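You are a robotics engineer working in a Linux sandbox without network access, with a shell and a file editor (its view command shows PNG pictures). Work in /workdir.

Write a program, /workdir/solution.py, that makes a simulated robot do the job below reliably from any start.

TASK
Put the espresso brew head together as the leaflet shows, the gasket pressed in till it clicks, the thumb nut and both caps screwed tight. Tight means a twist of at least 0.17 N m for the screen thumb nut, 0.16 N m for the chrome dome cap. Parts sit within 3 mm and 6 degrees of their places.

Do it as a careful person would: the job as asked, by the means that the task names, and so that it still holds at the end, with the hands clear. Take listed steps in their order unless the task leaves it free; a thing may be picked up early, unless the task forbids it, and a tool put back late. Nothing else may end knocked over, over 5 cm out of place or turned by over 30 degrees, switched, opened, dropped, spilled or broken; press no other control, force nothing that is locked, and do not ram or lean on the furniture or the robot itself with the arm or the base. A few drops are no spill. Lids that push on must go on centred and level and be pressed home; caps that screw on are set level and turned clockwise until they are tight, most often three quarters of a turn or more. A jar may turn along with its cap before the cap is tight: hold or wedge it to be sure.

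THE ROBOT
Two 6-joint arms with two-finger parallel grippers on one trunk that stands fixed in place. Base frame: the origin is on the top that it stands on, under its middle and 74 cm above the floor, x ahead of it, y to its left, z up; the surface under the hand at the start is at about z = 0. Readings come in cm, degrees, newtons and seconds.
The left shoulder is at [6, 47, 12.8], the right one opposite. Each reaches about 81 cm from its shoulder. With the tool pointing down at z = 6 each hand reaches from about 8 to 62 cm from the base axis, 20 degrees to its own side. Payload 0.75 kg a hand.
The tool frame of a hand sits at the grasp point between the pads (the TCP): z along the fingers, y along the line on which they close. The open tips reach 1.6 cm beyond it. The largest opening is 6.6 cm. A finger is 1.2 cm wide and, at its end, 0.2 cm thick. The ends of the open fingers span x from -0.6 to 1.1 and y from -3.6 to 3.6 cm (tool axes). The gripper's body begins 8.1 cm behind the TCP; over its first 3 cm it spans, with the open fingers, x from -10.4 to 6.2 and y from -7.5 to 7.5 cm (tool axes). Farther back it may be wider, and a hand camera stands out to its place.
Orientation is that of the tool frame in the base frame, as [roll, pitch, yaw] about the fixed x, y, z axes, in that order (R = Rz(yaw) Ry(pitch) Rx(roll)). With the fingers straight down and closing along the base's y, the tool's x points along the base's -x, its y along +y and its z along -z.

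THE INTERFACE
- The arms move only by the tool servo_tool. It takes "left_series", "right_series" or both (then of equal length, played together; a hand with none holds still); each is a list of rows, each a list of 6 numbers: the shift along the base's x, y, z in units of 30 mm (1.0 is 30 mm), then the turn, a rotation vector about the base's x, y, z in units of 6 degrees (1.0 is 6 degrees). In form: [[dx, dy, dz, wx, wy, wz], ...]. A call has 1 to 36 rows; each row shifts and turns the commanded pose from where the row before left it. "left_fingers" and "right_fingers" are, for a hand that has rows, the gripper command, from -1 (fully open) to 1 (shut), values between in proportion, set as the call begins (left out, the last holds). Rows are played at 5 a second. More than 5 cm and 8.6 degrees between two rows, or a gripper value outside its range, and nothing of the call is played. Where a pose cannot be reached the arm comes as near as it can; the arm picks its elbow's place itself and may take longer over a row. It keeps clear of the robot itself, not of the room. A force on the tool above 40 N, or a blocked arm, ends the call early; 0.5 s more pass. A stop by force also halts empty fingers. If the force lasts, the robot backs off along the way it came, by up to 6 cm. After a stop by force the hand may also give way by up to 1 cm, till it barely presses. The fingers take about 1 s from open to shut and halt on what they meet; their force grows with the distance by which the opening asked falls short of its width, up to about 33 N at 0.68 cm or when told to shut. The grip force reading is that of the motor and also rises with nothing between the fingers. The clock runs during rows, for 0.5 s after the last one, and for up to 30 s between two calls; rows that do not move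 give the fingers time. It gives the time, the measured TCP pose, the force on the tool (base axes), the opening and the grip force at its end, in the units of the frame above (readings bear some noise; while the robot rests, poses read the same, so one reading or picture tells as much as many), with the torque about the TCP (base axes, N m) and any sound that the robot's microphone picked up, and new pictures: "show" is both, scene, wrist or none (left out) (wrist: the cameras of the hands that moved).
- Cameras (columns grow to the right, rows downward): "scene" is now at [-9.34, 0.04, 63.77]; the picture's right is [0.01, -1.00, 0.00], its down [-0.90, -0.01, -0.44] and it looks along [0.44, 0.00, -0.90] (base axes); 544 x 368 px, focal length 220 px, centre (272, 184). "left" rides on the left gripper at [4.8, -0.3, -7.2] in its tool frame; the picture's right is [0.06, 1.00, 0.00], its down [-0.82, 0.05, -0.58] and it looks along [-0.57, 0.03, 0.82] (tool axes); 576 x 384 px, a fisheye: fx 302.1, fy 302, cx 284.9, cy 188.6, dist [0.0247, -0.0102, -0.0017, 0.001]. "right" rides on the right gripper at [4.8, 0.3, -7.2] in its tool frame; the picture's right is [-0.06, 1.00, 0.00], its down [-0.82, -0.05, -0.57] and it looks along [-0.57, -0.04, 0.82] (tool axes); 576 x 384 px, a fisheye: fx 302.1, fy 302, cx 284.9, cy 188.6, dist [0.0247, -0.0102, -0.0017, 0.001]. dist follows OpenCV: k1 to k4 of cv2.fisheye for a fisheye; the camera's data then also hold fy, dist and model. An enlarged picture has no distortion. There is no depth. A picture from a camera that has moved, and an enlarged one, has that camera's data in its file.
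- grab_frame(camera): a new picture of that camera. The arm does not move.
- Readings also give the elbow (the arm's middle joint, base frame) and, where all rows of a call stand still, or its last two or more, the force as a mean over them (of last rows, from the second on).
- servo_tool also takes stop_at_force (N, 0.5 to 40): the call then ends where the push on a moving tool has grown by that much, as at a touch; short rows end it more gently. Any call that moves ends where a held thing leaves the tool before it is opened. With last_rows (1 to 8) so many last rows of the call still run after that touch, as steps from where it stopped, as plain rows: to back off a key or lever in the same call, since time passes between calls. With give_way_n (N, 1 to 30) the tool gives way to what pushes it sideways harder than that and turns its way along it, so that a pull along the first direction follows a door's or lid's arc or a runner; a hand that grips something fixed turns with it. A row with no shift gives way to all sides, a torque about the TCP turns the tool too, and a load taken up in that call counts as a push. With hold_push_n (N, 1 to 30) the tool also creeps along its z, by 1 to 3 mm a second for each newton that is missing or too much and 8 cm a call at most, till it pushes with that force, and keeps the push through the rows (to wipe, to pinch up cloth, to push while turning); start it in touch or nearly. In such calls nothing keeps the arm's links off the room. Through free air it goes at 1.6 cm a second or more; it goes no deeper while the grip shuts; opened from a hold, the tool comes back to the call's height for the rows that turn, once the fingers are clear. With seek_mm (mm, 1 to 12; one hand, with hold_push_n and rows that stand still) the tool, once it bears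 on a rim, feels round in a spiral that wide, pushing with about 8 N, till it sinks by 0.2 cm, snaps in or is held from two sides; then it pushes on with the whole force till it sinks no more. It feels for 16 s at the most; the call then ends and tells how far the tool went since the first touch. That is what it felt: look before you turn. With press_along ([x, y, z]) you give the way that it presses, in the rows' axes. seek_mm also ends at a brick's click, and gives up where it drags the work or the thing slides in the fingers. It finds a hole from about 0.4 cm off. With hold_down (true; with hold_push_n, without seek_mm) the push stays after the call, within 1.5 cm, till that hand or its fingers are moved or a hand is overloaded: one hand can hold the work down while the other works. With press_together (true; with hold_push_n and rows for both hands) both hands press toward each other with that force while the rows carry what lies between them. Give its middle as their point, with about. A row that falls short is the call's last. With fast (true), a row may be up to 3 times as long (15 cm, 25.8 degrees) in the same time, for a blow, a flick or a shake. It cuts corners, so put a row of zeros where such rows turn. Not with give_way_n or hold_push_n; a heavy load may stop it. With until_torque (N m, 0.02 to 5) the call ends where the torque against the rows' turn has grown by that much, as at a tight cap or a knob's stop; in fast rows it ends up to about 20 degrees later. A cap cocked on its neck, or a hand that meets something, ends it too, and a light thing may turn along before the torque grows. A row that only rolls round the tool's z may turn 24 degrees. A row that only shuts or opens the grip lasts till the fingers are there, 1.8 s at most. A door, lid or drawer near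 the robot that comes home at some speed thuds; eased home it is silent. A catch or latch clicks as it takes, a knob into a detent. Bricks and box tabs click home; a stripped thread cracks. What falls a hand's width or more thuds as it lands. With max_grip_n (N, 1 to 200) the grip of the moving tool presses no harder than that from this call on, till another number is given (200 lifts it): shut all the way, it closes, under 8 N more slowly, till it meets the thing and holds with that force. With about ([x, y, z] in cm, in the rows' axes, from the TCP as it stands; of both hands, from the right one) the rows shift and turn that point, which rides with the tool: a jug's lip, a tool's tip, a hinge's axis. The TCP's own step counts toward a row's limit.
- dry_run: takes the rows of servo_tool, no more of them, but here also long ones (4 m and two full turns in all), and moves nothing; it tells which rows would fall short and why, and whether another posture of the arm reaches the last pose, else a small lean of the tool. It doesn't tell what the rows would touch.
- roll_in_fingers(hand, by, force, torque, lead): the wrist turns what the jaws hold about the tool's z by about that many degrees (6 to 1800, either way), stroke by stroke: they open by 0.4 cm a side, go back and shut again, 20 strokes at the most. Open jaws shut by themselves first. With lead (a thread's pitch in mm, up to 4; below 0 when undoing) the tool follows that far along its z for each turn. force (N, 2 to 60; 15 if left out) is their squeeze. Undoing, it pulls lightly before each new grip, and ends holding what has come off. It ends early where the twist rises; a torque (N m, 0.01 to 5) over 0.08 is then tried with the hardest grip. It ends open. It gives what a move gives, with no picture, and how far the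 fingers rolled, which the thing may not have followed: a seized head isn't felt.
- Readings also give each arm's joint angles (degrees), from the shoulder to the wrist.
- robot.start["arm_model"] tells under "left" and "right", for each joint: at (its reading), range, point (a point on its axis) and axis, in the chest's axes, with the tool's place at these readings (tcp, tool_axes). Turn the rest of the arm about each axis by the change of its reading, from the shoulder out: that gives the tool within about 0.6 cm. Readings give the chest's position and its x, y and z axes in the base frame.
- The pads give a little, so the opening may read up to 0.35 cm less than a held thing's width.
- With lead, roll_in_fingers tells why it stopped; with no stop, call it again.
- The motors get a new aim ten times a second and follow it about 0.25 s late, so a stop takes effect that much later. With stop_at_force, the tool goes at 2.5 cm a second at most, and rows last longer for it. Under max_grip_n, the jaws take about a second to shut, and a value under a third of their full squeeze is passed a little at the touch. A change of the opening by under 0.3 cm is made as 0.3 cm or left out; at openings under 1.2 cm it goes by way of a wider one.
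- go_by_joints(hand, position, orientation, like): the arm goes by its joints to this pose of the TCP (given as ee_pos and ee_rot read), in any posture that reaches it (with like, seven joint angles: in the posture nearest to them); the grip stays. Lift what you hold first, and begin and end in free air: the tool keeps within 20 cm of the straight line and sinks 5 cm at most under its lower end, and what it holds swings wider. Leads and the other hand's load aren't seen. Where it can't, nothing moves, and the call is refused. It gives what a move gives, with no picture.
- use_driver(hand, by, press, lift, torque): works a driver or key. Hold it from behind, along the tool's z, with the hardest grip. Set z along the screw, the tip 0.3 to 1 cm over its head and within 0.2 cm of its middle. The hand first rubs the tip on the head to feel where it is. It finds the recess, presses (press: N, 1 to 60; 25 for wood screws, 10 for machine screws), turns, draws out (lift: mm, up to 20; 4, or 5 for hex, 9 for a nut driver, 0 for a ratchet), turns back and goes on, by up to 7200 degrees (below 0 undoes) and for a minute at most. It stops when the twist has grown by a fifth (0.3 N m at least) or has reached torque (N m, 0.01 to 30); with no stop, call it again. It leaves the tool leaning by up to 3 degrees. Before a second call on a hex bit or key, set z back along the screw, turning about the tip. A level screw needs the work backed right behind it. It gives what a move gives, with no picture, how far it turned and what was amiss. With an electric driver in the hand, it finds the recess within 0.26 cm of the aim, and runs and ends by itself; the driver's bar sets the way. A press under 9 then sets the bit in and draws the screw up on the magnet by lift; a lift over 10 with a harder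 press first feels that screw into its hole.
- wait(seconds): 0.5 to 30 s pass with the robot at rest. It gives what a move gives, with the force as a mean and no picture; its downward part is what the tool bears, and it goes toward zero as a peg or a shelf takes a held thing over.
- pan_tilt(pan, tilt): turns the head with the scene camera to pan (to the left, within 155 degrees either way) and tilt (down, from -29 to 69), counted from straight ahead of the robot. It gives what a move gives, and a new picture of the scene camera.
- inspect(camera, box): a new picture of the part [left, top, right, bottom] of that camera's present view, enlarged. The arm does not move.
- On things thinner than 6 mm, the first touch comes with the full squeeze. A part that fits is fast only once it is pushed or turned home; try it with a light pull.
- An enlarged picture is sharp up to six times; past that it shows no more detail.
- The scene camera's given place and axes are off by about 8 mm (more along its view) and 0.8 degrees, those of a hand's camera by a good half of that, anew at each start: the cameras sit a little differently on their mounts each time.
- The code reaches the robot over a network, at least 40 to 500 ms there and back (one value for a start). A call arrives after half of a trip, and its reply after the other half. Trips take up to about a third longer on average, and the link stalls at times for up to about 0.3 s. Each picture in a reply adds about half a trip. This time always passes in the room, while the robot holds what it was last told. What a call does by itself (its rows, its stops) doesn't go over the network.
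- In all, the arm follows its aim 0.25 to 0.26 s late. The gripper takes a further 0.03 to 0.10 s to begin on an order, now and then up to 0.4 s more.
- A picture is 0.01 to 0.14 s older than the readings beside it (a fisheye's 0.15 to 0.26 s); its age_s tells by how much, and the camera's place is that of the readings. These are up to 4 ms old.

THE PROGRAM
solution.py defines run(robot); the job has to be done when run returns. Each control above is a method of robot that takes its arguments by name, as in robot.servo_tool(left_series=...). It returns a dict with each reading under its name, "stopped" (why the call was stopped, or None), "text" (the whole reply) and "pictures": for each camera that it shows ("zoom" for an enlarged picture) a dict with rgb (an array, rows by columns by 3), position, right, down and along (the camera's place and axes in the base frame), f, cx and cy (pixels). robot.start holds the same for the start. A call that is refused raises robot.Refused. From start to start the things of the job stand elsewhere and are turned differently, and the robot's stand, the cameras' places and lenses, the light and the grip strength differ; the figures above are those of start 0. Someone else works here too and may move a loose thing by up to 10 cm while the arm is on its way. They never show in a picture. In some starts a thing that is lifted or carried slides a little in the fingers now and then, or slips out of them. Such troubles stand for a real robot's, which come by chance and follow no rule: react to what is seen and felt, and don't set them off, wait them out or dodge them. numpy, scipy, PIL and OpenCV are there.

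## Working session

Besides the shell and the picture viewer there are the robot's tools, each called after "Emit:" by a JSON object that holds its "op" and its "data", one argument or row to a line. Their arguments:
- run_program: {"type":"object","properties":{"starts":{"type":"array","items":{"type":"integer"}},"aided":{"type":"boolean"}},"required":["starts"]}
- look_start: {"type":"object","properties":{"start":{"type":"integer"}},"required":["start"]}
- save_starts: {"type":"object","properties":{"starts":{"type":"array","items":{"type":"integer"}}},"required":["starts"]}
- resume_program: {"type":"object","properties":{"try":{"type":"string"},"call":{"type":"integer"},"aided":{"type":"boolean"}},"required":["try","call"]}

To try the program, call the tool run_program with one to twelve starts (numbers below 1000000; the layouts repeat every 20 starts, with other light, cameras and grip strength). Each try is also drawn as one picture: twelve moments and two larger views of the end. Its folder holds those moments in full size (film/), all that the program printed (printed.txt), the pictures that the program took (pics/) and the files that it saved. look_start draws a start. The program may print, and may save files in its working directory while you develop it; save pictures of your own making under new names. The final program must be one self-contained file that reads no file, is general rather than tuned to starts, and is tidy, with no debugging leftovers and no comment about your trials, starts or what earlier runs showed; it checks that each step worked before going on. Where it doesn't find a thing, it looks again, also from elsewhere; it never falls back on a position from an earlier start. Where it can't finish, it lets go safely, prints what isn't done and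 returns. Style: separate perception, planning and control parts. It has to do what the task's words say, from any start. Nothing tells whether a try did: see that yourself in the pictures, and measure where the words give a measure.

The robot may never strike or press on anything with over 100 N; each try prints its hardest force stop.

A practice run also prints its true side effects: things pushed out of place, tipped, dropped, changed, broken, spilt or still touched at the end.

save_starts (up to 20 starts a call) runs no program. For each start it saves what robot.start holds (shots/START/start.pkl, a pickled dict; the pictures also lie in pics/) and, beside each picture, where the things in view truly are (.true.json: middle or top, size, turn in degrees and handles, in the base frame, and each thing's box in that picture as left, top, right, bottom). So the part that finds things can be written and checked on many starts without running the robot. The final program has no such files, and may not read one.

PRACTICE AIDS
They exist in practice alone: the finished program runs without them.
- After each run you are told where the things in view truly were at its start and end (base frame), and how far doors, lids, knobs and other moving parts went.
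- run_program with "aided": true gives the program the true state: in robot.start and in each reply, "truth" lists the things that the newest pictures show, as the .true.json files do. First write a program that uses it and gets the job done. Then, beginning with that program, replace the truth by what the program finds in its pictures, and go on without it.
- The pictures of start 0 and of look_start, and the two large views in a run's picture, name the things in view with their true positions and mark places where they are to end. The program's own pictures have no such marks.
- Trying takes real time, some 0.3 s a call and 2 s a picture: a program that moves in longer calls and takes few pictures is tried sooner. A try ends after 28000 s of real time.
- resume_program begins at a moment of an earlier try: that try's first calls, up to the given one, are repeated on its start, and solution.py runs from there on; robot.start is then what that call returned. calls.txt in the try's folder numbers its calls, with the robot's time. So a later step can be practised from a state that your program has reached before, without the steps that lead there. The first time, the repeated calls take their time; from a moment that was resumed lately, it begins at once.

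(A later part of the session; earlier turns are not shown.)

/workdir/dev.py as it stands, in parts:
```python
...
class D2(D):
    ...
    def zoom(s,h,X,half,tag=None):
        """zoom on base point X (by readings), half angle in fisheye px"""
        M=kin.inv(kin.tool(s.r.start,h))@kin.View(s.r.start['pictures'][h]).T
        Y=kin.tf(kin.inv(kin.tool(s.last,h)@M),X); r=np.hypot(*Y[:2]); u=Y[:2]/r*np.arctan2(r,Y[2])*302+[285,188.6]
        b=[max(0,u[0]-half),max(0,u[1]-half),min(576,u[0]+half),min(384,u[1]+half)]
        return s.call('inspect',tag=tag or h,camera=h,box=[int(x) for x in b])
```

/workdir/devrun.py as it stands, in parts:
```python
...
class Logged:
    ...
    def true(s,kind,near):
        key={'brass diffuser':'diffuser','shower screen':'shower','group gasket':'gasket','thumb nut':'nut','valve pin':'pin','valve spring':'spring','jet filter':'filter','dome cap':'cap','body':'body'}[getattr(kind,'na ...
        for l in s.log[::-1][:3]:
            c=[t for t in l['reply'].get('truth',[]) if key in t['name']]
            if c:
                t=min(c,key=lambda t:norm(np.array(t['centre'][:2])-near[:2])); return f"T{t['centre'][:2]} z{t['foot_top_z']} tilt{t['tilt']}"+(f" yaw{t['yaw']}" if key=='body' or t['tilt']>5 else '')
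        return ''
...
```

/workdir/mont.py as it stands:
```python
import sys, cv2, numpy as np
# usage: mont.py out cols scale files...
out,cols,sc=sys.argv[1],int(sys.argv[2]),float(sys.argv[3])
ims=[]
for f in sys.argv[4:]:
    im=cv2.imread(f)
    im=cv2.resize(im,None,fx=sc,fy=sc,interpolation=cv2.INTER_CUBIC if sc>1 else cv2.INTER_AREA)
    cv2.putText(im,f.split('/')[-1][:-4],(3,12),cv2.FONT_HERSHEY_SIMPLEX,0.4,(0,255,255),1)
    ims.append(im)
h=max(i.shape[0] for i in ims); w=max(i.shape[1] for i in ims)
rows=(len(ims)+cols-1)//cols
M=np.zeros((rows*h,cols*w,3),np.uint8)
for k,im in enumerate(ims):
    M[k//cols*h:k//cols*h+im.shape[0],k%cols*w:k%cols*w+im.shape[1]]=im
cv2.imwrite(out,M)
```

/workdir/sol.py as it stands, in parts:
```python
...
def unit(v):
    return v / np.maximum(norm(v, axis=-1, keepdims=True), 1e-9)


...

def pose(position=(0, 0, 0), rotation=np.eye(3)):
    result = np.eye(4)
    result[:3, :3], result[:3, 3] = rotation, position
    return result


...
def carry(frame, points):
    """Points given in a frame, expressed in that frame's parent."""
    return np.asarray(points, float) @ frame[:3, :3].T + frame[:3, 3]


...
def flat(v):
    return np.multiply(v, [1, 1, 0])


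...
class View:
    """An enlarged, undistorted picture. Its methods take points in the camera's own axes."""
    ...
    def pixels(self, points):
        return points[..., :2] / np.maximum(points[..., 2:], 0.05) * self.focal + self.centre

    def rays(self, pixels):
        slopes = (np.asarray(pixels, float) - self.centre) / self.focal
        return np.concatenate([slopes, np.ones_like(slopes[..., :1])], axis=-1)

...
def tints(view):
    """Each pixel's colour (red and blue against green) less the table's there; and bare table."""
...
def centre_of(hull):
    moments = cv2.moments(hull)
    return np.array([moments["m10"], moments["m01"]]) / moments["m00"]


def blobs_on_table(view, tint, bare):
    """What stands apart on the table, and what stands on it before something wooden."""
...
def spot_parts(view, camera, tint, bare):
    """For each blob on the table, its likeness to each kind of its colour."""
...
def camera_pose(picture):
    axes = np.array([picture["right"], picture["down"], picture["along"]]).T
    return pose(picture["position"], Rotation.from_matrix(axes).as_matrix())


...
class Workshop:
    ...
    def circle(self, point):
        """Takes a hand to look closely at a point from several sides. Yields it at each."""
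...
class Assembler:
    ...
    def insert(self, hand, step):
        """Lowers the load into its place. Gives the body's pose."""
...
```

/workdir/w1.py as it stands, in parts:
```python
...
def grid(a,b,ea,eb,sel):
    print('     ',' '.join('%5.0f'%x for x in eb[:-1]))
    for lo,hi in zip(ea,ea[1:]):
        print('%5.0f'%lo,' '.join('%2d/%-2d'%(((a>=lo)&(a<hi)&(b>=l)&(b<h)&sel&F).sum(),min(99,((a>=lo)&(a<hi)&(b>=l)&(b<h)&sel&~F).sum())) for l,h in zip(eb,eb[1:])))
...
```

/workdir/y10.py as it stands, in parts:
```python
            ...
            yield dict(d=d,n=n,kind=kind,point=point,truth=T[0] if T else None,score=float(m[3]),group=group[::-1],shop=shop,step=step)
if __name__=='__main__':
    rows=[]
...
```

View /tmp/m.png

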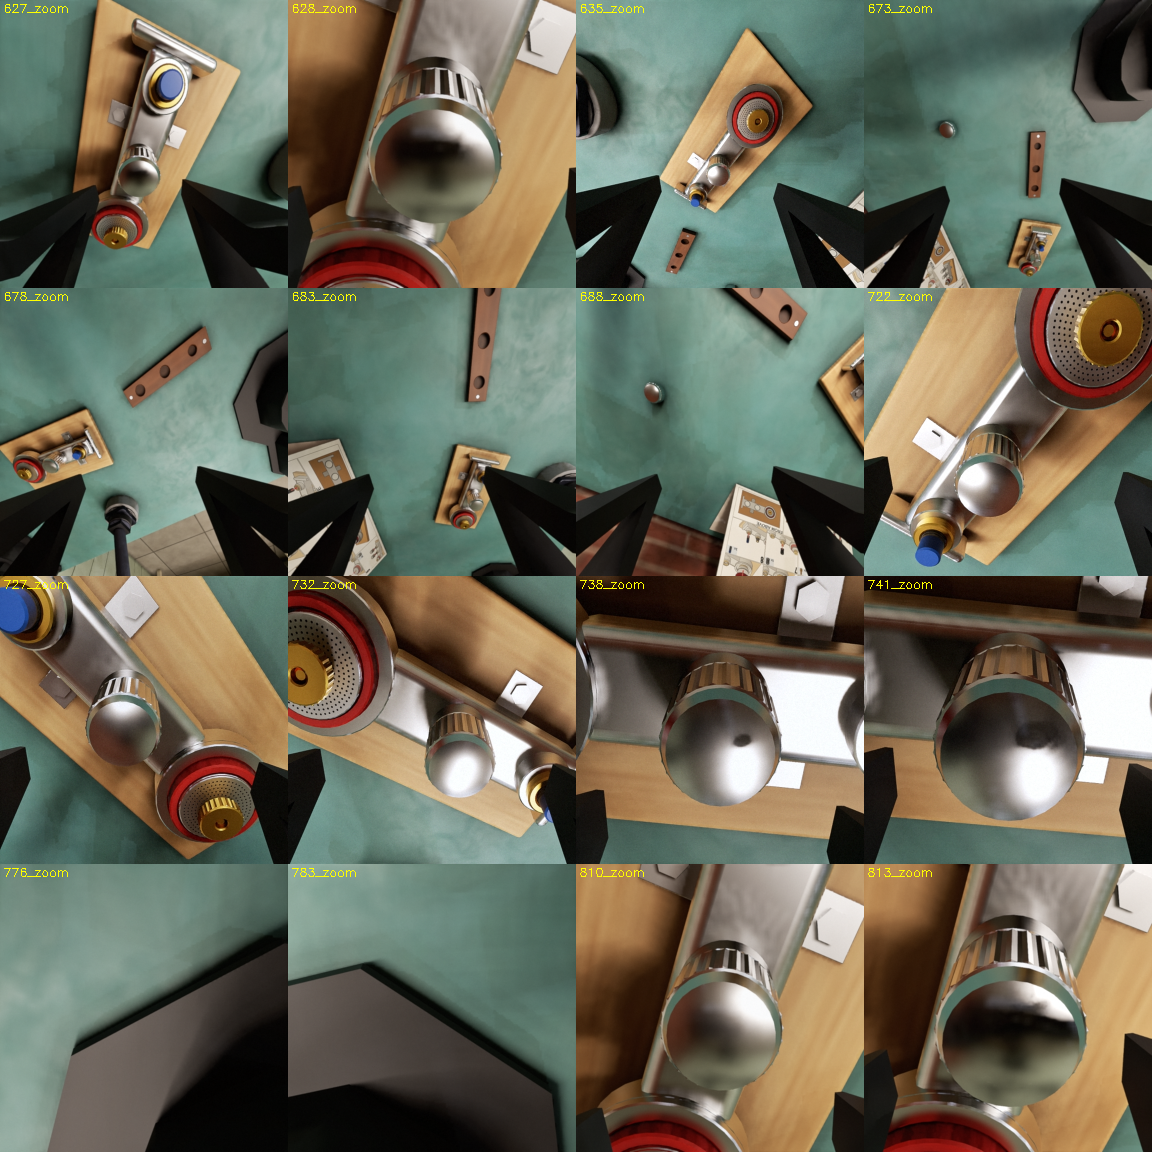

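```bash
cd /workdir && sed -n '/^def tints/,/^class Table/p' src/d_find.py; sed -n '/^class View/,/^class /p' src/c_edges.py | head -75; sed -n '186,258p' src/h_control.py | sed -n '/def look/,$p'
```

```text
def tints(view):
    """Each pixel's colour (red and blue against green) less the table's there; and bare table."""
    logs = np.log(cv2.GaussianBlur(view.image, (0, 0), 0.8) + 12)
    tint = logs[..., [0, 2]] - logs[..., [1]]
    teal = (tint[..., 0] < -0.1) & (np.abs(tint[..., 1] + 0.07) < 0.2) & (view.image[..., 1] > 35)

    def spread(layer):
        small = cv2.resize(layer.astype(np.float32), (48, 48), interpolation=cv2.INTER_AREA)
        return cv2.resize(cv2.GaussianBlur(small, (0, 0), 2.5), teal.shape[::-1])

    usual = np.median(tint[teal], axis=0) if teal.any() else np.array([-0.25, -0.07])
    table = (spread(tint * teal[..., None]) + 1e-3 * usual) / (spread(teal) + 1e-3)[..., None]
    return tint - table, (norm(tint - table, axis=-1) < 0.11) & (table[..., 0] < -0.1)


def stands_out(tint, bare):
    """The pixels that show neither the table nor wood."""
    hue = np.degrees(np.arctan2(tint[..., 1], tint[..., 0]))
    return (~bare & ((hue < -42) | (hue > -9))).astype(np.uint8)


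def colour_of(tint):
    """Names the colour of a set of pixels."""
    red, blue = np.median(tint[norm(tint, axis=1) >= np.median(norm(tint, axis=1))], axis=0)
    if blue > 0.2 and red < 0.15:
        return "blue"
    if red > 0.85 and blue > -0.2:
        return "red"
    return "brass" if blue < -0.13 else "steel"


def overlap(a, b):
    return cv2.intersectConvexConvex(a, b)[0]


@dataclass
class Spot:
    """Something that may be a part of this kind, standing at this place on the table."""
    kind: Kind
    place: np.ndarray
    score: float
    sharpness: float    # pixels per cm


def blobs_in(view, mask, tint):
    """The connected patches of a mask, as (convex outline, colour)."""
    mask = cv2.morphologyEx(mask.astype(np.uint8), cv2.MORPH_OPEN, np.ones((3, 3))) * view.free
    contours, links = cv2.findContours(mask, cv2.RETR_CCOMP, cv2.CHAIN_APPROX_SIMPLE)
    for contour, link in zip(contours, links[0] if contours else ()):
        hull = cv2.convexHull(contour)
        if link[3] < 0 and cv2.contourArea(hull) >= 25:
            inside = cv2.fillConvexPoly(np.zeros_like(mask), hull, 1) & mask
            yield hull.astype(np.float32), colour_of(tint[inside > 0])


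def centre_of(hull):
    moments = cv2.moments(hull)
    return np.array([moments["m10"], moments["m01"]]) / moments["m00"]


def blobs_on_table(view, tint, bare):
    """What stands apart on the table, and what stands on it before something wooden."""
    blobs = list(blobs_in(view, ~bare, tint))
    for hull, colour in blobs_in(view, stands_out(tint, bare), tint):
        around = centre_of(hull) + 1.4 * (hull[:, 0] - centre_of(hull))
        alone = any(cv2.contourArea(other) < 6 * overlap(other, hull) for other, _ in blobs)
        if not alone and view.sample(around, bare.astype(np.float32)).mean() > 0.3:
            blobs.append((hull, colour))
    return blobs


def spot_parts(view, camera, tint, bare):
    """For each blob on the table, its likeness to each kind of its colour."""
    spots = []
    for hull, colour in blobs_on_table(view, tint, bare):
        ray = camera[:3, :3] @ unit(view.rays(centre_of(hull)))
        for kind in (kind for kind in KINDS if kind.colour == colour and ray[2] < -0.5):
            radius, _, top = kind.shape.drums[-1]
            frame = inv(camera) @ pose(flat(camera[:3, 3] + ray * (0.8 * top - camera[2, 3]) / ray[2]))
            size = cv2.contourArea(hull) / (np.pi * (radius * view.focal / frame[2, 3]) ** 2)
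            if 0.25 < size < 9 and view.shows(silhouette(view, frame, [(radius, top)])[:, 0]).mean() > 0.8:
                spots.append(liken(view, camera, frame, kind, hull))
    return spots


def liken(view, camera, frame, kind, blob):
    """Lays a kind's outline on a blob: its top must be filled, and nothing stand out beyond it."""
    radius, _, top = kind.shape.drums[-1]
    if kind.shape.wire:     # its edges are too faint from afar
        shift = centre_of(blob) - centre_of(silhouette(view, frame, kind.shape.drums))
        frame, edges = pose((*shift * frame[2, 3] / view.focal, 0)) @ frame, 0.65
    else:
        frame, edges = slide_into_place(view, frame, round_outline(kind.shape, inv(frame)[:3, 3]), 0.8)
    face, whole = silhouette(view, frame, [(radius, top)]), silhouette(view, frame, kind.shape.drums)
    score = overlap(face, blob) / cv2.contourArea(face) * overlap(whole, blob) / cv2.contourArea(blob)
    centre = carry(camera @ frame, UP * top)
    ray = centre - camera[:3, 3]
    return Spot(kind, flat(centre + ray * (top - centre[2]) / ray[2]),
                score * max(edges, 0), view.focal / frame[2, 3])


class Table:
class View:
    """An enlarged, undistorted picture. Its methods take points in the camera's own axes."""

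    def __init__(self, picture):
        self.image = cv2.GaussianBlur(picture["rgb"].astype(np.float32), (0, 0), 0.7)
        self.focal = picture["f"]
        self.centre = np.array([picture["cx"], picture["cy"]]) - 0.5
        self.free = np.ones(self.image.shape[:2], np.uint8)     # 0 where the hand is in the way
        self.free[[0, -1]] = self.free[:, [0, -1]] = 0

    def pixels(self, points):
        return points[..., :2] / np.maximum(points[..., 2:], 0.05) * self.focal + self.centre

    def rays(self, pixels):
        slopes = (np.asarray(pixels, float) - self.centre) / self.focal
        return np.concatenate([slopes, np.ones_like(slopes[..., :1])], axis=-1)

    def sample(self, pixels, layer=None):
        layer = self.image if layer is None else layer
        grid = pixels.astype(np.float32).reshape(len(pixels), -1, 2)
        values = cv2.remap(layer, grid, None, cv2.INTER_LINEAR, borderMode=cv2.BORDER_REPLICATE)
        return values.reshape(pixels.shape[:-1] + layer.shape[2:])

    def shows(self, pixels):
        return self.sample(pixels, self.free) > 0

    def cover(self, corners, margin=0.0):
        """Marks the picture as blocked behind a convex solid, grown by a margin."""
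        corners = (corners[:, None] + box_corners(*[(-margin, margin)] * 3)).reshape(-1, 3)
        hull = cv2.convexHull(np.clip(self.pixels(corners), -3e4, 3e4).astype(np.int32))
        cv2.fillConvexPoly(self.free, hull, 0)


# An outline is an N x 3 x 3 array: for each sample its point, the edge's direction there and
# the direction out of the material.

def straight_edge(start, end, outward, count):
    points = np.linspace(start, end, count)
    directions = unit(np.subtract(end, start)), np.asarray(outward, float)
    return np.stack([points, *(np.broadcast_to(d, points.shape) for d in directions)], axis=1)


def round_edge(radius, height):
    angles = np.linspace(0, 2 * np.pi, int(24 + 20 * radius), endpoint=False)
    outward = np.c_[np.cos(angles), np.sin(angles), 0 * angles]
    return np.stack([radius * outward + UP * height, np.cross(UP, outward), outward], axis=1)


def shifted(outline, shift):
    return outline + np.outer([1, 0, 0], shift)


def behind_drums(points, eye, drums, margin=-0.03):
    """Which points an eye cannot see for the upright cylinders of a shape."""
    hidden = np.zeros(len(points), bool)
    ray = eye - points
    climb = np.where(np.abs(ray[:, 2]) < 1e-6, 1e-6, ray[:, 2])
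    nearest = -(points[:, :2] * ray[:, :2]).sum(1) / np.maximum((ray[:, :2] ** 2).sum(1), 1e-9)
    for radius, bottom, top in drums:
        ends = (np.array([[bottom - margin], [top + margin]]) - points[:, 2]) / climb
        along = np.clip(nearest, *np.maximum(np.sort(ends, axis=0), 0))
        passes = norm(points[:, :2] + along[:, None] * ray[:, :2], axis=1) < radius + margin
        hidden |= passes & (ends.max(0) > 0)
    return hidden


def coil_outline(shape, eye):
    """A coil's silhouette, inside and out; the edges between its turns are too alike to be used."""
    radius, bottom, top = shape.drums[0]
    rings = np.concatenate([round_edge(radius - shape.wire, z)
                            for z in np.linspace(bottom + shape.wire, top - shape.wire, 9)])
    core, along = rings[:, 0], rings[:, 1]
    across = unit(np.cross(along, eye - core))
    outline = np.concatenate([np.stack([core + shape.wire * side, along, side], axis=1)
                              for side in (across, -across)])
    def look(self, point=None, radius=None, masked=True):
        """A wide picture, or an enlarged one of this radius round a point."""
        box = WIDE_BOX
        if point is not None:
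            seen = carry(inv(self.camera), point)
            focal, centre = self.lens
            middle = centre + focal * unit(seen[:2]) * np.radians(angle_between(seen, UP))
            half = np.clip(focal * np.arctan(radius / norm(seen)), 45, 190)
            middle = np.clip(middle, 10, [566, 374])
            box = [int(value) for value in np.clip([middle - half, middle + half], 0, [576, 384]).ravel()]
        view = View(self.link.call("inspect", camera=self.side, box=box)["pictures"]["zoom"])
        return self.without_fingers(view) if masked else view

    def without_load(self, view):
        shape, held = self.load.kind.shape, self.load.pose
        rims = np.concatenate([round_edge(shape.radius, z)[::4, 0] for z in (0, shape.height)])
        view.cover(carry(inv(self.model.mount()) @ held, rims), margin=0.1)
        return view

    def without_fingers(self, view):
        for half in (-self.gap / 2, self.gap / 2):
            view.cover(carry(inv(self.model.mount()), finger_corners(half)), margin=0.06)
        return view
```

```bash
cd /workdir && cat > /tmp/t.py <<'EOF'
import sys,json,glob; sys.path.insert(0,'/workdir')
from sol import *
np.set_printoptions(precision=2,suppress=True)
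def load(f):
    d=json.load(open(f)); d['rgb']=cv2.imread(f[:-5]+'.png')[...,::-1]
    return View(d),camera_pose(d)
P=np.array([42.7,-36.9,2.5]); outs=[]
for f in sorted(glob.glob('runs/060_start110/pics/*zoom.json'),key=lambda f:int(f.split('/')[-1].split('_')[0])):
    v,cam=load(f); p=carry(inv(cam),P); px=v.pixels(p)
    if p[2]>0 and (px>0).all() and px[0]<v.image.shape[1] and px[1]<v.image.shape[0]:
        tint,bare=tints(v)
        sp=[(s.kind.name[:6],s.place[:2],round(s.score,2),round(s.sharpness,1)) for s in spot_parts(v,cam,tint,bare) if norm(flat(s.place-P))<6]
        bl=[(c,int(cv2.contourArea(h))) for h,c in blobs_on_table(v,tint,bare) if norm(centre_of(h)-px)<50]
        print(f.split('/')[-1],px,bl,sp)
        x,y=np.clip(px,60,515).astype(int)
        a=v.image[y-60:y+60,x-60:x+60].astype(np.uint8); b=np.repeat((~bare)[y-60:y+60,x-60:x+60,None],3,2).astype(np.uint8)*255
        if a.shape[:2]==(120,120): outs.append(np.vstack([a,b]))
cv2.imwrite('/tmp/m.png',cv2.resize(np.hstack(outs[:7])[...,::-1],None,fx=1.7,fy=1.7,interpolation=cv2.INTER_CUBIC))
EOF
python3 /tmp/t.py
```

```text
019_zoom.json [331.03 572.02] [('steel', 101)] []
046_zoom.json [162.95 269.61] [('brass', 853)] [('brass ', array([ 42.94, -37.54]), np.float32(0.37), np.float64(8.8)), ('thumb ', array([ 42.25, -37.67]), np.float32(0.12), np.float64(8.8))]
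057_zoom.json [146.72 214.47] [('brass', 1381), ('brass', 81)] [('brass ', array([ 43.45, -38.1 ]), np.float32(0.37), np.float64(10.0)), ('thumb ', array([ 43.96, -38.73]), np.float32(0.16), np.float64(10.0)), ('valve ', array([ 45.01, -36.7 ]), np.float32(0.0), np.float64(9.7))]
415_zoom.json [140.53 513.74] [('steel', 32547)] [('shower', array([ 44.15, -42.51]), np.float32(0.03), np.float64(16.0)), ('dome c', array([ 42.77, -42.83]), np.float32(0.01), np.float64(16.6))]
467_zoom.json [ 39.13 512.56] [] []
661_zoom.json [329.08 564.76] [('steel', 170)] [('shower', array([ 42.88, -39.51]), np.float32(0.22), np.float64(4.9)), ('valve ', array([ 43.01, -39.31]), 0.36, np.float64(4.9)), ('dome c', array([ 42.32, -36.54]), np.float32(0.32), np.float64(5.0))]
673_zoom.json [165.65 266.18] [('brass', 848)] [('brass ', array([ 43.05, -37.57]), np.float32(0.39), np.float64(8.7)), ('thumb ', array([ 43.79, -37.97]), np.float32(0.09), np.float64(8.7))]
688_zoom.json [166.29 213.62] [('brass', 1318), ('brass', 70)] [('brass ', array([ 43.01, -38.49]), np.float32(0.32), np.float64(9.7)), ('thumb ', array([ 43.92, -38.67]), np.float32(0.16), np.float64(9.7)), ('valve ', array([ 44.69, -36.57]), np.float32(0.01), np.float64(9.5))]
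```

View /tmp/m.png

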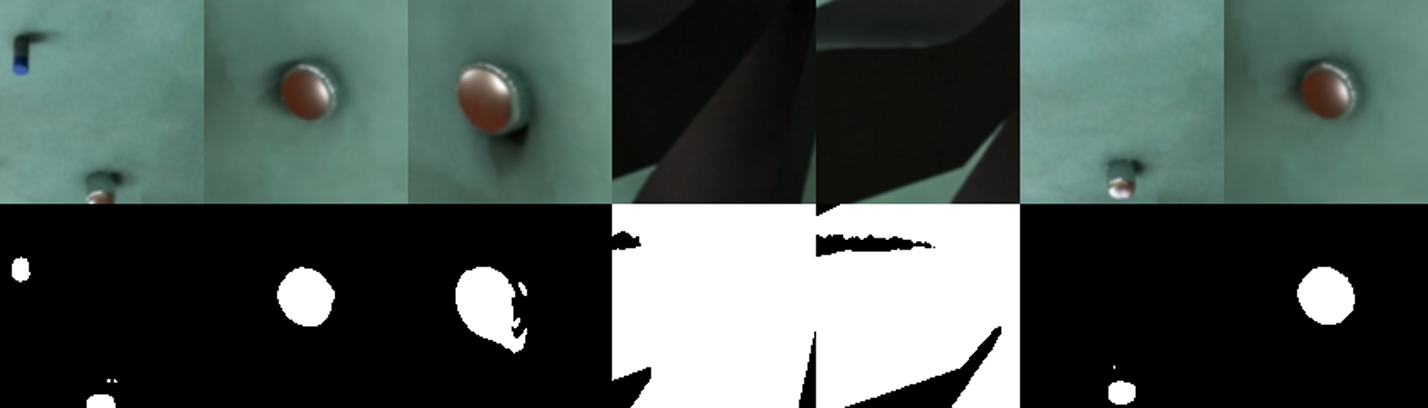

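```bash
cd /workdir && ls shots | tr '\n' ' '; ls shots/0 shots/0/pics; python3 -c "
import json,glob
f=glob.glob('shots/0/**/*scene.true.json',recursive=True)[0]; print(json.load(open(f))[1] if isinstance(json.load(open(f)),list) else list(json.load(open(f)).items())[:2])"; sed -n '/^@dataclass/,/^KINDS/p' src/b_things.py | cut -c1-130; ls runs | wc -l; ls runs/045_start80 runs/045_start80/own 2>/dev/null| head -30 | tr '\n' ' '
```

```text
0 1 10 11 12 13 14 15 16 17 18 19 2 3 4 5 6 7 8 9 shots/0:
pics
start.pkl

shots/0/pics:
000_left.json
000_left.png
000_left.true.json
000_right.json
000_right.png
000_right.true.json
000_scene.json
000_scene.png
000_scene.true.json
[('time_s', 0.0), ('things', [{'name': 'brew head body', 'centre': [20.9, 5.8, 4.1], 'size': [24.0, 13.0, 8.1], 'yaw': -103.0, 'tilt': 0, 'foot_top_z': [0.0, 8.1], 'box': [211, 164, 294, 216]}, {'name': 'brass diffuser', 'centre': [26.0, 27.3, 0.8], 'size': [4.0, 3.8, 1.6], 'yaw': -55.0, 'tilt': 0, 'foot_top_z': [0.0, 1.6], 'box': [183, 169, 197, 181]}, {'name': 'shower screen', 'centre': [1.2, 27.9, 0.6], 'size': [4.4, 4.4, 1.2], 'yaw': -77.0, 'tilt': 0, 'foot_top_z': [0.0, 1.2], 'box': [164, 244, 182, 261]}, {'name': 'brass valve pin', 'centre': [32.6, -4.3, 2.0], 'size': [1.8, 1.8, 4.0], 'yaw': 72.0, 'tilt': 0, 'foot_top_z': [0.0, 4.0], 'box': [282, 151, 287, 161]}, {'name': 'valve spring', 'centre': [36.5, -27.5, 1.2], 'size': [1.8, 1.7, 2.4], 'yaw': 90.0, 'tilt': 0, 'foot_top_z': [0.0, 2.4], 'box': [347, 144, 353, 152]}, {'name': 'blue jet filter', 'centre': [23.2, -25.7, 2.0], 'size': [1.4, 1.4, 4.0], 'yaw': 155.0, 'tilt': 0, 'foot_top_z': [0.0, 4.0], 'box': [348, 176, 356, 185]}, {'name': 'group gasket', 'centre': [35.5, 37.5, 0.8], 'size': [5.6, 5.5, 1.5], 'yaw': -24.0, 'tilt': 0, 'foot_top_z': [0.0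, 1.5], 'box': [157, 144, 174, 160]}, {'name': 'screen thumb nut', 'centre': [7.7, 6.9, 0.7], 'size': [2.4, 2.3, 1.4], 'yaw': 90.0, 'tilt': 0, 'foot_top_z': [0.0, 1.4], 'box': [244, 225, 252, 233]}, {'name': 'chrome dome cap', 'centre': [30.9, -24.3, 1.7], 'size': [3.2, 3.2, 3.3], 'yaw': -39.0, 'tilt': 0, 'foot_top_z': [0.0, 3.3], 'box': [338, 155, 349, 167]}, {'name': 'chrome dome cap', 'centre': [11.4, -16.0, 1.7], 'size': [3.2, 3.2, 3.3], 'yaw': 17.0, 'tilt': 0, 'foot_top_z': [0.0, 3.3], 'box': [319, 210, 331, 223]}, {'name': 'leaflet', 'centre': [51.6, 5.0, 13.3], 'size': [42.0, 19.3, 26.5], 'yaw': -101.0, 'tilt': 0, 'foot_top_z': [0.0, 26.5], 'box': [190, 33, 325, 145]}])]
@dataclass(frozen=True)
class Shape:
    """A round thing that stands on z = 0."""
    drums: tuple    # (radius, bottom, top) of the cylinders that make up its outside
    rims: tuple     # (radius, height) of its sharp circles
    foot: tuple = ()        # those at its lower end
    wire: float = 0.0       # the radius of the wire, if it is a coil
    ribbed: bool = False    # along its first cylinder

    @property
    def radius(self):
        return max(radius for radius, _, _ in self.drums)

    @property
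    def height(self):
        return max([top for _, _, top in self.drums] + [z for _, z in self.rims])


# The body's frame lies on the table under the middle of its board, x from bowl to flange.
BOARD = np.array([11.95, 6.45, 1.58])   # half length, half width, height of the upper edge
BOWL, MIDDLE_PORT, END_PORT = (np.array([x, 0.0, 0.0]) for x in (-5.5, 2.2, 8.0))
NECK = ((1.2, 6.5, 7.17),)
NECK_RIMS = ((1.6, 6.38), (1.52, 6.5), (1.2, 7.17), (1.09, 7.3))
BODY = (
    (BOWL, Shape(((3.6, 4.4, 5.59),), ((3.6, 5.59), (3.53, 5.7), (2.93, 5.7), (2.84, 5.59)))),
    (BOWL, Shape(((0.3, 5.6, 8.1),), ())),
    (MIDDLE_PORT, Shape(NECK, NECK_RIMS + ((1.05, 7.3), (0.93, 7.17)))),
    (END_PORT, Shape(NECK, NECK_RIMS + ((0.83, 7.3), (0.73, 7.17)))),
)
BOARD_TOP = 1.8
# The lowest and highest corners of the trunk, the flange and the clamps.
BODY_BOXES = (((-5.5, -1.85, 0), (10.8, 1.85, 5.3)), ((10.5, -3.0, 0), (11.5, 3.0, 6.3)),
              ((4.3, -4.3, 0), (6.3, 4.3, 2.6)))
HEAD_BLOCK = ((-9.1, -3.6, 0), (11.5, 3.6, 9))


def body_posts(fitted):
    """The bowl, the stud, the ports and the parts fitted to them, as (place, radius, top)."""
    return [(BOWL, 3.6, 5.7), (BOWL, 0.6, 8.1), (MIDDLE_PORT, 1.8, 7.3), (END_PORT, 1.8, 7.3),
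            *((place, shape.radius, place[2] + shape.height) for place, shape in fitted)]


@dataclass(frozen=True)
class Kind:
    """A kind of part, and how it is gripped."""
    name: str
    colour: str
    shape: Shape
    width: float            # between the fingers
    depth: float            # of the fingertips under its top
    force: float            # N
    axis: tuple = (0.25, 0.0)   # where its axis passes the fingertips, in the tool's x and y
    reversible: bool = False    # the same either way up
    droop: float = 0.0          # the slope of its axis when it lies


DIFFUSER = Kind("brass diffuser", "brass", Shape(
    drums=((2.0, 0.12, 1.46),),
    rims=((2.0, 1.46), (1.9, 1.6), (0.435, 1.6), (0.355, 1.42)),
    foot=((2.0, 0.12), (1.9, 0.0), (0.435, 0.0))), 4.0, 0.9, 25)
SCREEN = Kind("shower screen", "steel", Shape(
    drums=((2.2, 0.05, 1.12),),
    rims=((2.2, 1.12), (2.165, 1.2), (0.375, 1.22)),
    foot=((2.2, 0.05), (2.05, 0.0))), 4.4, 0.7, 25)
GASKET = Kind("group gasket", "red", Shape(
    drums=((2.8, 0.12, 1.36),),
    rims=((2.8, 1.36), (2.7, 1.5), (2.365, 1.48), (2.265, 1.37)),
    foot=((2.8, 0.12), (2.7, 0.0), (2.365, 0.02))), 0.55, 0.6, 12, (0.25, -2.53))
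NUT = Kind("thumb nut", "brass", Shape(
    drums=((0.66, 0.05, 0.45), (1.19, 0.45, 1.32)),
    rims=((1.2, 1.32), (1.125, 1.4), (0.407, 1.4), (0.333, 1.32)),
    foot=((1.19, 0.47), (0.66, 0.04), (0.39, 0.0))), 2.4, 0.9, 25, (0.05, 0.0))
PIN = Kind("valve pin", "brass", Shape(
    drums=((0.9, 0.35, 1.6), (0.6, 1.6, 3.84)),
    rims=((0.9, 1.6), (0.6, 3.84), (0.45, 4.0)),
    foot=((0.9, 0.35), (0.65, 0.0))), 1.2, 1.2, 25, droop=0.14)
SPRING = Kind("valve spring", "steel", Shape(
    drums=((0.83, 0.17, 2.23),), rims=tuple((0.85, 0.4 * k) for k in range(7)), wire=0.07),
    1.75, 1.0, 15, reversible=True)
FILTER = Kind("jet filter", "blue", Shape(
    drums=((0.7, 0.1, 3.89),),
    rims=((0.7, 2.75), (0.7, 3.89), (0.6, 4.0)),
    foot=((0.7, 0.1), (0.6, 0.0))), 1.4, 1.1, 15)
CAP = Kind("dome cap", "steel", Shape(
    drums=((1.59, 0.1, 2.61), (1.4, 2.61, 3.1)),
    rims=((1.6, 2.61), (1.55, 2.73), (1.4, 3.1)),
    foot=((1.59, 0.1), (1.5, 0.0), (1.25, 0.0)), ribbed=True), 3.2, 1.8, 25, (0.05, 0.0))
KINDS = (DIFFUSER, SCREEN, GASKET, NUT, PIN, SPRING, FILTER, CAP)
@dataclass(frozen=True, eq=False)
class Step:
    """A step of the leaflet. The heights are those of the part's foot."""
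    text: str
    kind: Kind
    site: np.ndarray
    entry: float        # where it first has to fit
    let_go: float       # down to where the fingers take it
    seat: float         # where it ends
    close_fit: bool = False
    pressed: bool = False
    pitch: float = 0.0  # of its thread

    def foot(self, height):
        return self.site + UP * height


STEPS = (
    Step("diffuser on the stud", DIFFUSER, BOWL, 8.1, 5.3, 5.2, close_fit=True),
    Step("screen on the stud", SCREEN, BOWL, 6.9, 5.9, 5.8, close_fit=True),
    Step("gasket round the screen", GASKET, BOWL, 7.0, 6.45, 5.2, pressed=True),
    Step("thumb nut on the stud", NUT, BOWL, 8.1, 7.6, 7.0, pitch=0.1),
    Step("pin into the middle port", PIN, MIDDLE_PORT, 7.3, 5.1, 5.0),
    Step("spring over the pin", SPRING, MIDDLE_PORT, 9.0, 6.8, 6.6),
    Step("filter into the end port", FILTER, END_PORT, 7.3, 5.1, 5.0),
    Step("cap on the middle port", CAP, MIDDLE_PORT, 9.0, 7.1, 6.6, pitch=0.15),
    Step("cap on the end port", CAP, END_PORT, 9.0, 7.1, 6.6, pitch=0.15),
)
155
runs/045_start80: calls.txt ck_0.pkl ck_1.pkl ck_2.pkl ck_3.pkl ck_4.pkl ck_5.pkl ck_6.pkl ck_7.pkl ck_8.pkl film film.png log.pkl own pics printed.txt solution.py  runs/045_start80/own: 009.png 012.png 015.png 018.png 021.png 024.png 027.png 030.png 035.png 038.png 
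```

```bash
cd /workdir && cat > tmp/colours.py <<'EOF'
import sys,json,glob,pickle,os; sys.path.insert(0,'/workdir')
import sol
from sol import *
from multiprocessing import Pool
cv2.setNumThreads(1)
KEY={'diffuser':'diffuser','shower':'screen','gasket':'gasket','nut':'nut','pin':'pin','spring':'spring','filter':'filter','cap':'cap'}
def truth(s):
    out=[]
    for f in glob.glob(f'shots/{s%20}/pics/*.true.json'):
        for t in json.load(open(f))['things']:
            k=[v for a,v in KEY.items() if a in t['name']]
            if k and not any(norm(np.subtract(t['centre'],p))<0.5 for _,p in out): out.append((k[0],np.array(t['centre'])))
    return out
def pics(d):
    fs=sorted(glob.glob(d+'/pics/*zoom.json'),key=lambda f:int(f.split('/')[-1].split('_')[0]))[:12]
    for f in fs:
        j=json.load(open(f)); j['rgb']=cv2.imread(f[:-5]+'.png')[...,::-1]
        if j['f']<620 and j['position'][2]>33: yield f,j
def one(d):
    s=int(d.split('start')[1]); T=truth(s); rows=[]
    keep=sol.colour_of; sol.colour_of=lambda t:t
    for f,j in pics(d):
        v,cam=View(j),camera_pose(j); tint,bare=tints(v)
        for hull,t in blobs_on_table(v,tint,bare):
            ray=cam[:3,:3]@v.rays(centre_of(hull))
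            if unit(ray)[2]>-0.5: continue
            depth=(1.8-cam[2,3])/ray[2]; p=cam[:3,3]+ray*depth; area=cv2.contourArea(hull)*(depth/v.focal)**2
            k,q=min(T,key=lambda e:norm(flat(e[1]-p)))
            if norm(flat(q-p))<3.2 and 0.8<area<45:
                rb=np.median(t[norm(t,axis=1)>=np.median(norm(t,axis=1))],axis=0)
                rows.append((s,f,k,area,*rb,*np.percentile(t[:,1],[25,50,75]),*centre_of(hull)))
    sol.colour_of=keep
    return rows
if __name__=='__main__':
    ds=[d for d in sorted(glob.glob('runs/0[3-6]*_start*')) if len(glob.glob(d+'/pics/*zoom.json'))>12]
    ds=list({d.split('start')[1]:d for d in ds}.values()); print(len(ds))
    rows=sum(Pool(2).map(one,ds),[]); pickle.dump(rows,open('tmp/colours.pkl','wb')); print(len(rows))
    import matplotlib; matplotlib.use('Agg'); import matplotlib.pyplot as plt
    plt.figure(figsize=(11,8))
    for k in KEY.values():
        a=np.array([r[4:6] for r in rows if r[2]==k]); plt.scatter(*a.T,s=9,label=k)
    plt.axhline(-0.13,c='k',lw=.5); plt.legend(); plt.grid(alpha=.3); plt.savefig('/tmp/m.png')
EOF
python3 tmp/colours.py
```

```text
79
2845Traceback (most recent call last):
  File "/workdir/tmp/colours.py", line 38, in <module>
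    import matplotlib; matplotlib.use('Agg'); import matplotlib.pyplot as plt
    ^^^^^^^^^^^^^^^^^
ModuleNotFoundError: No module named 'matplotlib'
```

```bash
cd /workdir && cat > /tmp/t.py <<'EOF'
import pickle,numpy as np,cv2
rows=pickle.load(open('tmp/colours.pkl','rb'))
im=np.full((760,1000,3),255,np.uint8)
X=lambda r,b:(int((r+0.6)/2.8*1000),int((1.2-b)/2.8*760))
for v in np.arange(-0.5,2.3,.25): cv2.line(im,X(v,-2),X(v,2),(225,)*3); cv2.putText(im,'%.2f'%v,(X(v,0)[0],755),0,.35,(0,0,0))
for v in np.arange(-1.5,1.3,.25): cv2.line(im,X(-1,v),X(3,v),(225,)*3); cv2.putText(im,'%.2f'%v,(0,X(0,v)[1]),0,.35,(0,0,0))
C={'diffuser':(0,200,220),'screen':(120,120,120),'gasket':(0,0,255),'nut':(0,140,255),'pin':(0,160,0),'spring':(255,0,255),'filter':(255,0,0),'cap':(0,0,0)}
for i,(k,c) in enumerate(C.items()):
    cv2.putText(im,k,(880,20+18*i),0,.5,c)
    for r in rows:
        if r[2]==k: cv2.circle(im,X(r[4],r[5]),2,c,-1)
cv2.line(im,X(-1,-.13),X(3,-.13),(0,0,0))
cv2.imwrite('/tmp/m.png',im)
EOF
python3 /tmp/t.py
```

```text
(no output)
```

View /tmp/m.png

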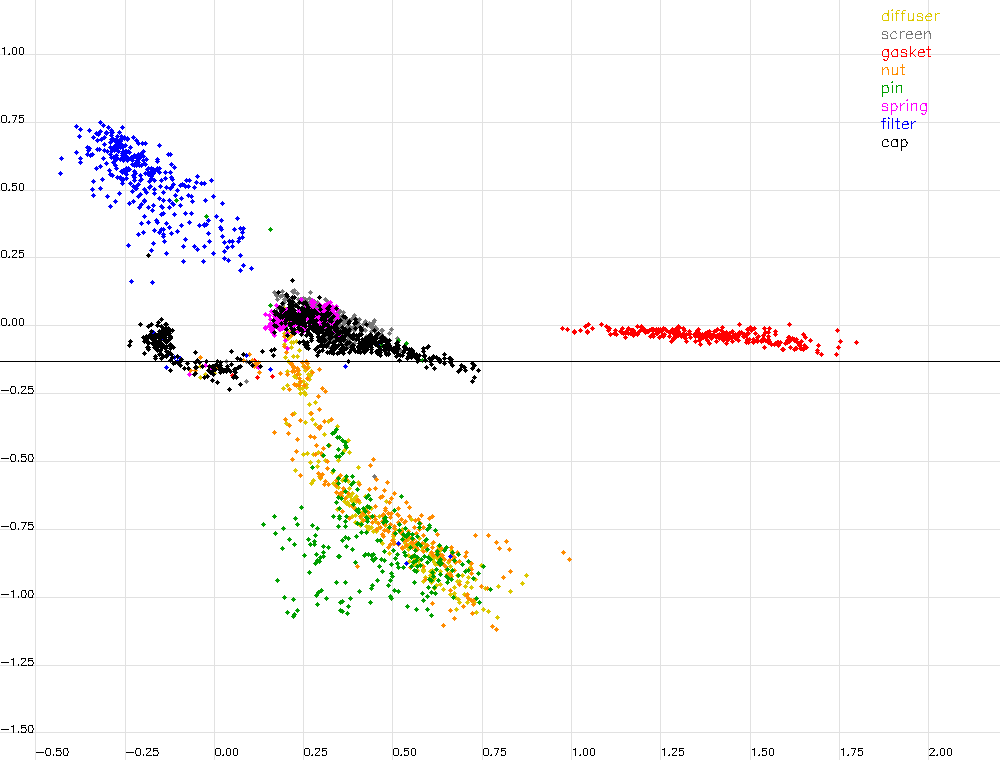

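```bash
cd /workdir && cat > pos.py <<'EOF'
import glob,json,sys,numpy as np
d,a,b=sys.argv[1],int(sys.argv[2]),int(sys.argv[3])
fs=sorted(glob.glob(f'runs/{d}/pics/*zoom.json'),key=lambda f:int(f.split('/')[-1].split('_')[0]))
for f in fs[a:b]:
    j=json.load(open(f)); r=(288-j['cx'])/j['f']*np.array(j['right'])+(288-j['cy'])/j['f']*np.array(j['down'])+j['along']; p=np.array(j['position']); q=p+r*(1-p[2])/r[2]
    print(f.split('/')[-1][:-10]+':%.0f,%.0f^%.0f%s'%(q[0],q[1],p[2],'w' if j['f']<620 else ''),end=' ')
print()
EOF
for s in 105 106; do echo $s; python3 pos.py 060_start$s 36 85; done; for s in 108 109 111 112; do echo $s; python3 pos.py 060_start$s 15 85; done
```

```text
105
173:46,1^20w 174:44,8^20w 194:42,7^19w 225:42,7^18w 226:45,5^18 233:61,13^16w 234:59,15^16 237:59,15^12 245:37,-36^16w 250:36,-37^30w 256:39,-38^30w 261:38,-34^30w 267:29,-33^41w 272:16,-18^40w 277:31,-13^38w 283:43,-22^39w 290:31,35^42w 296:64,23^15w 297:62,22^15 301:62,22^12 310:62,22^10 314:39,3^19 315:44,7^19w 333:41,9^19 345:41,10^18 355:41,10^18 366:41,10^18 378:41,10^18 390:41,10^18 401:41,10^18 410:41,10^17 425:44,7^21w 426:41,4^21 434:39,-36^15w 435:39,-37^15 437:39,-37^13 441:39,-37^10 444:47,4^21 445:44,1^21w 467:43,0^19w 468:45,1^19 473:10,-39^17w 474:12,-36^17 477:12,-36^13 481:13,-36^11 484:41,-1^22 485:46,-2^22w 509:47,-2^22w 510:42,-1^22 
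106
204:17,6^10 209:17,6^8 213:40,-3^18 214:37,-6^18w 228:37,-6^19w 229:38,-4^19 235:32,8^16w 236:30,10^16 242:30,10^11 247:30,10^10 251:41,-4^20 252:35,-7^20w 269:37,-6^18w 290:37,-6^18w 291:38,-4^18 299:30,21^16w 300:31,20^16 303:32,21^11 308:28,22^30w 314:24,25^16w 315:25,24^16 318:25,24^11 326:25,24^9 335:22,25^30w 340:22,22^31w 345:26,24^30w 351:24,24^17 356:25,24^17 362:24,25^16 368:23,26^16w 369:24,24^16 373:24,25^11 377:25,25^9 381:15,5^13 400:15,6^15w 401:15,7^15 404:15,6^10 411:15,6^9 414:40,-2^19 415:37,-6^19w 435:34,-6^17 445:35,-7^19 457:35,-7^19 467:35,-6^18 476:35,-7^18 489:35,-6^18 502:35,-6^18 512:35,-7^18 537:36,-6^20w 
108
068:37,-13^38 075:20,11^15w 076:20,10^15 081:20,10^11 087:22,-31^16w 088:23,-31^16 094:21,-32^30w 100:24,-33^30w 106:22,-29^30w 112:29,-34^42w 120:21,16^15w 121:21,17^15 125:21,17^11 129:21,17^9 134:16,-1^12 154:14,-1^16w 155:15,0^16 158:15,0^11 163:15,0^9 167:40,-15^20 168:36,-19^20w 189:35,-20^19w 191:37,-18^19 199:41,26^16w 200:42,25^16 203:42,25^11 211:42,25^9 216:16,-1^13 235:14,-0^16w 236:15,0^16 239:15,0^11 243:15,0^9 246:40,-15^20 247:36,-19^20w 264:35,-20^19w 265:38,-17^19 272:36,13^15w 273:34,11^15 277:34,11^11 280:34,11^9w 284:13,-1^13w 303:14,3^16w 304:15,0^16 308:15,0^11 312:15,-0^9w 315:43,-19^20w 316:34,-18^20w 339:36,-19^20w 350:35,-20^18w 351:37,-18^18 356:11,9^15w 357:10,10^15 360:10,10^11 369:10,10^10 372:41,-15^20 373:36,-19^20w 383:40,-15^19 384:35,-19^19w 397:41,-15^20 398:36,-19^20w 413:41,-15^19 414:36,-19^19w 434:32,-19^18 443:32,-19^19 456:32,-19^18 466:33,-20^18 476:33,-19^19 487:33,-19^18 499:33,-19^18 511:33,-19^18 
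109
069:35,3^38 079:17,22^16w 080:18,21^16 083:17,21^11 088:17,21^9 092:30,-3^20 093:28,2^20w 116:28,3^18w 117:29,0^18 123:25,27^16w 124:25,26^16 128:25,26^10 131:25,26^9 134:30,-3^20 136:28,2^20w 150:16,12^12 160:8,18^12 173:8,21^15w 174:7,19^15 177:7,19^10 181:7,19^9 185:31,-2^19 186:29,2^19w 204:28,2^19w 205:29,0^19 211:17,3^15w 212:14,2^15 215:14,2^11 223:13,2^9 226:27,-4^21 227:31,3^21w 247:28,2^19w 267:28,2^18w 268:29,0^18 273:39,23^16w 274:40,23^16 277:40,23^11 282:39,23^9 285:31,-3^20 286:28,2^20w 300:30,-2^19 301:28,3^19w 319:31,-4^18 320:29,1^18w 333:31,-5^18 334:29,0^18w 352:31,-5^18 353:29,1^18w 367:31,-5^18 368:29,1^18w 383:16,20^11 397:15,24^16w 398:16,23^16 401:15,23^10 404:15,23^9 407:31,-3^20 408:28,2^20w 425:30,5^16 434:29,5^18 450:29,5^18 460:29,5^18 468:29,5^18 482:29,5^18 492:29,5^17 503:29,6^18 527:28,4^21w 528:28,1^21 536:28,-10^15w 537:29,-9^15 539:29,-9^13 
111
068:29,-1^38 078:6,22^16w 079:6,22^16 082:6,22^11 087:6,22^10 095:6,24^30w 101:4,22^30w 107:8,21^30w 113:6,23^17 118:5,21^17 126:7,22^17 132:6,23^16w 133:6,22^16 137:6,22^11 141:6,22^10 149:6,24^30w 154:4,22^30w 160:8,22^30w 165:6,23^17 171:5,21^17 178:7,22^17 184:6,23^16w 185:6,23^16 188:6,23^11 196:6,23^10 199:23,-4^20 200:22,-0^20w 222:22,1^19w 223:22,-1^19 229:33,33^16w 230:33,33^16 233:33,33^11 236:33,33^9 239:23,-5^20 240:22,-1^20w 255:22,-0^19w 256:22,-2^19 262:28,15^16w 263:26,13^16 266:26,13^11 271:28,16^30w 277:35,17^16w 278:33,15^16 281:33,15^11 285:33,15^10w 288:19,-5^21w 289:25,0^21w 309:22,-0^19w 331:22,0^19w 332:22,-1^19 337:11,5^16w 338:11,5^16 341:11,5^11 349:11,5^10 353:24,-5^21 354:23,-0^21w 371:24,2^18 380:23,2^19 394:23,2^18 411:23,2^18 421:23,2^19 431:23,2^19 448:23,2^18 459:23,2^18 475:22,1^21w 476:22,-1^21 484:4,-16^16w 485:5,-15^16 487:5,-15^14 495:5,-15^12 
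112
072:25,2^38 082:30,23^16w 083:31,23^16 086:31,23^11 097:31,23^9 100:21,-5^20 101:18,-1^20w 121:18,-0^19w 122:20,-2^19 128:33,33^16w 129:33,33^16 133:33,33^11 137:33,33^9 141:21,-5^20 142:18,-1^20w 157:18,-1^19w 158:20,-2^19 164:10,27^17w 165:8,27^17 168:8,27^11 173:10,28^31w 179:2,25^16w 180:0,26^16 185:3,26^31w 191:2,25^16w 192:0,26^16 197:1,28^31w 203:-1,27^31w 208:2,25^31w 214:0,26^17 219:-1,26^17 226:-0,24^18 234:19,-4^23w 235:21,-1^23 240:21,-3^23w 241:18,-2^23 247:19,-1^21w 248:22,-3^21 251:19,-2^25w 252:22,-3^25 260:2,25^17w 261:0,26^17 264:0,26^11 269:0,26^10w 272:17,-6^21w 273:21,-1^21w 288:18,-1^19w 309:18,-1^19w 310:20,-2^19 316:44,5^16w 317:43,3^16 319:43,3^11 328:43,3^10 331:21,-3^20 332:18,1^20w 351:18,2^18 366:19,1^18 376:18,1^18 387:19,1^18 398:18,1^18 408:18,2^18 422:18,2^18 433:18,2^18 460:18,-0^21w 461:20,-3^21 469:42,-9^16w 470:42,-8^16 472:42,-8^14 477:41,-8^12 480:27,9^22 
```

```bash
cd /workdir/runs && python3 /workdir/mont.py /tmp/m.png 4 0.5 060_start112/pics/{179,180,192,261}_zoom.png 060_start109/pics/{131,134,150,160,282,285,300,367,286,404,407,408}_zoom.png
```

```text
(no output)
```

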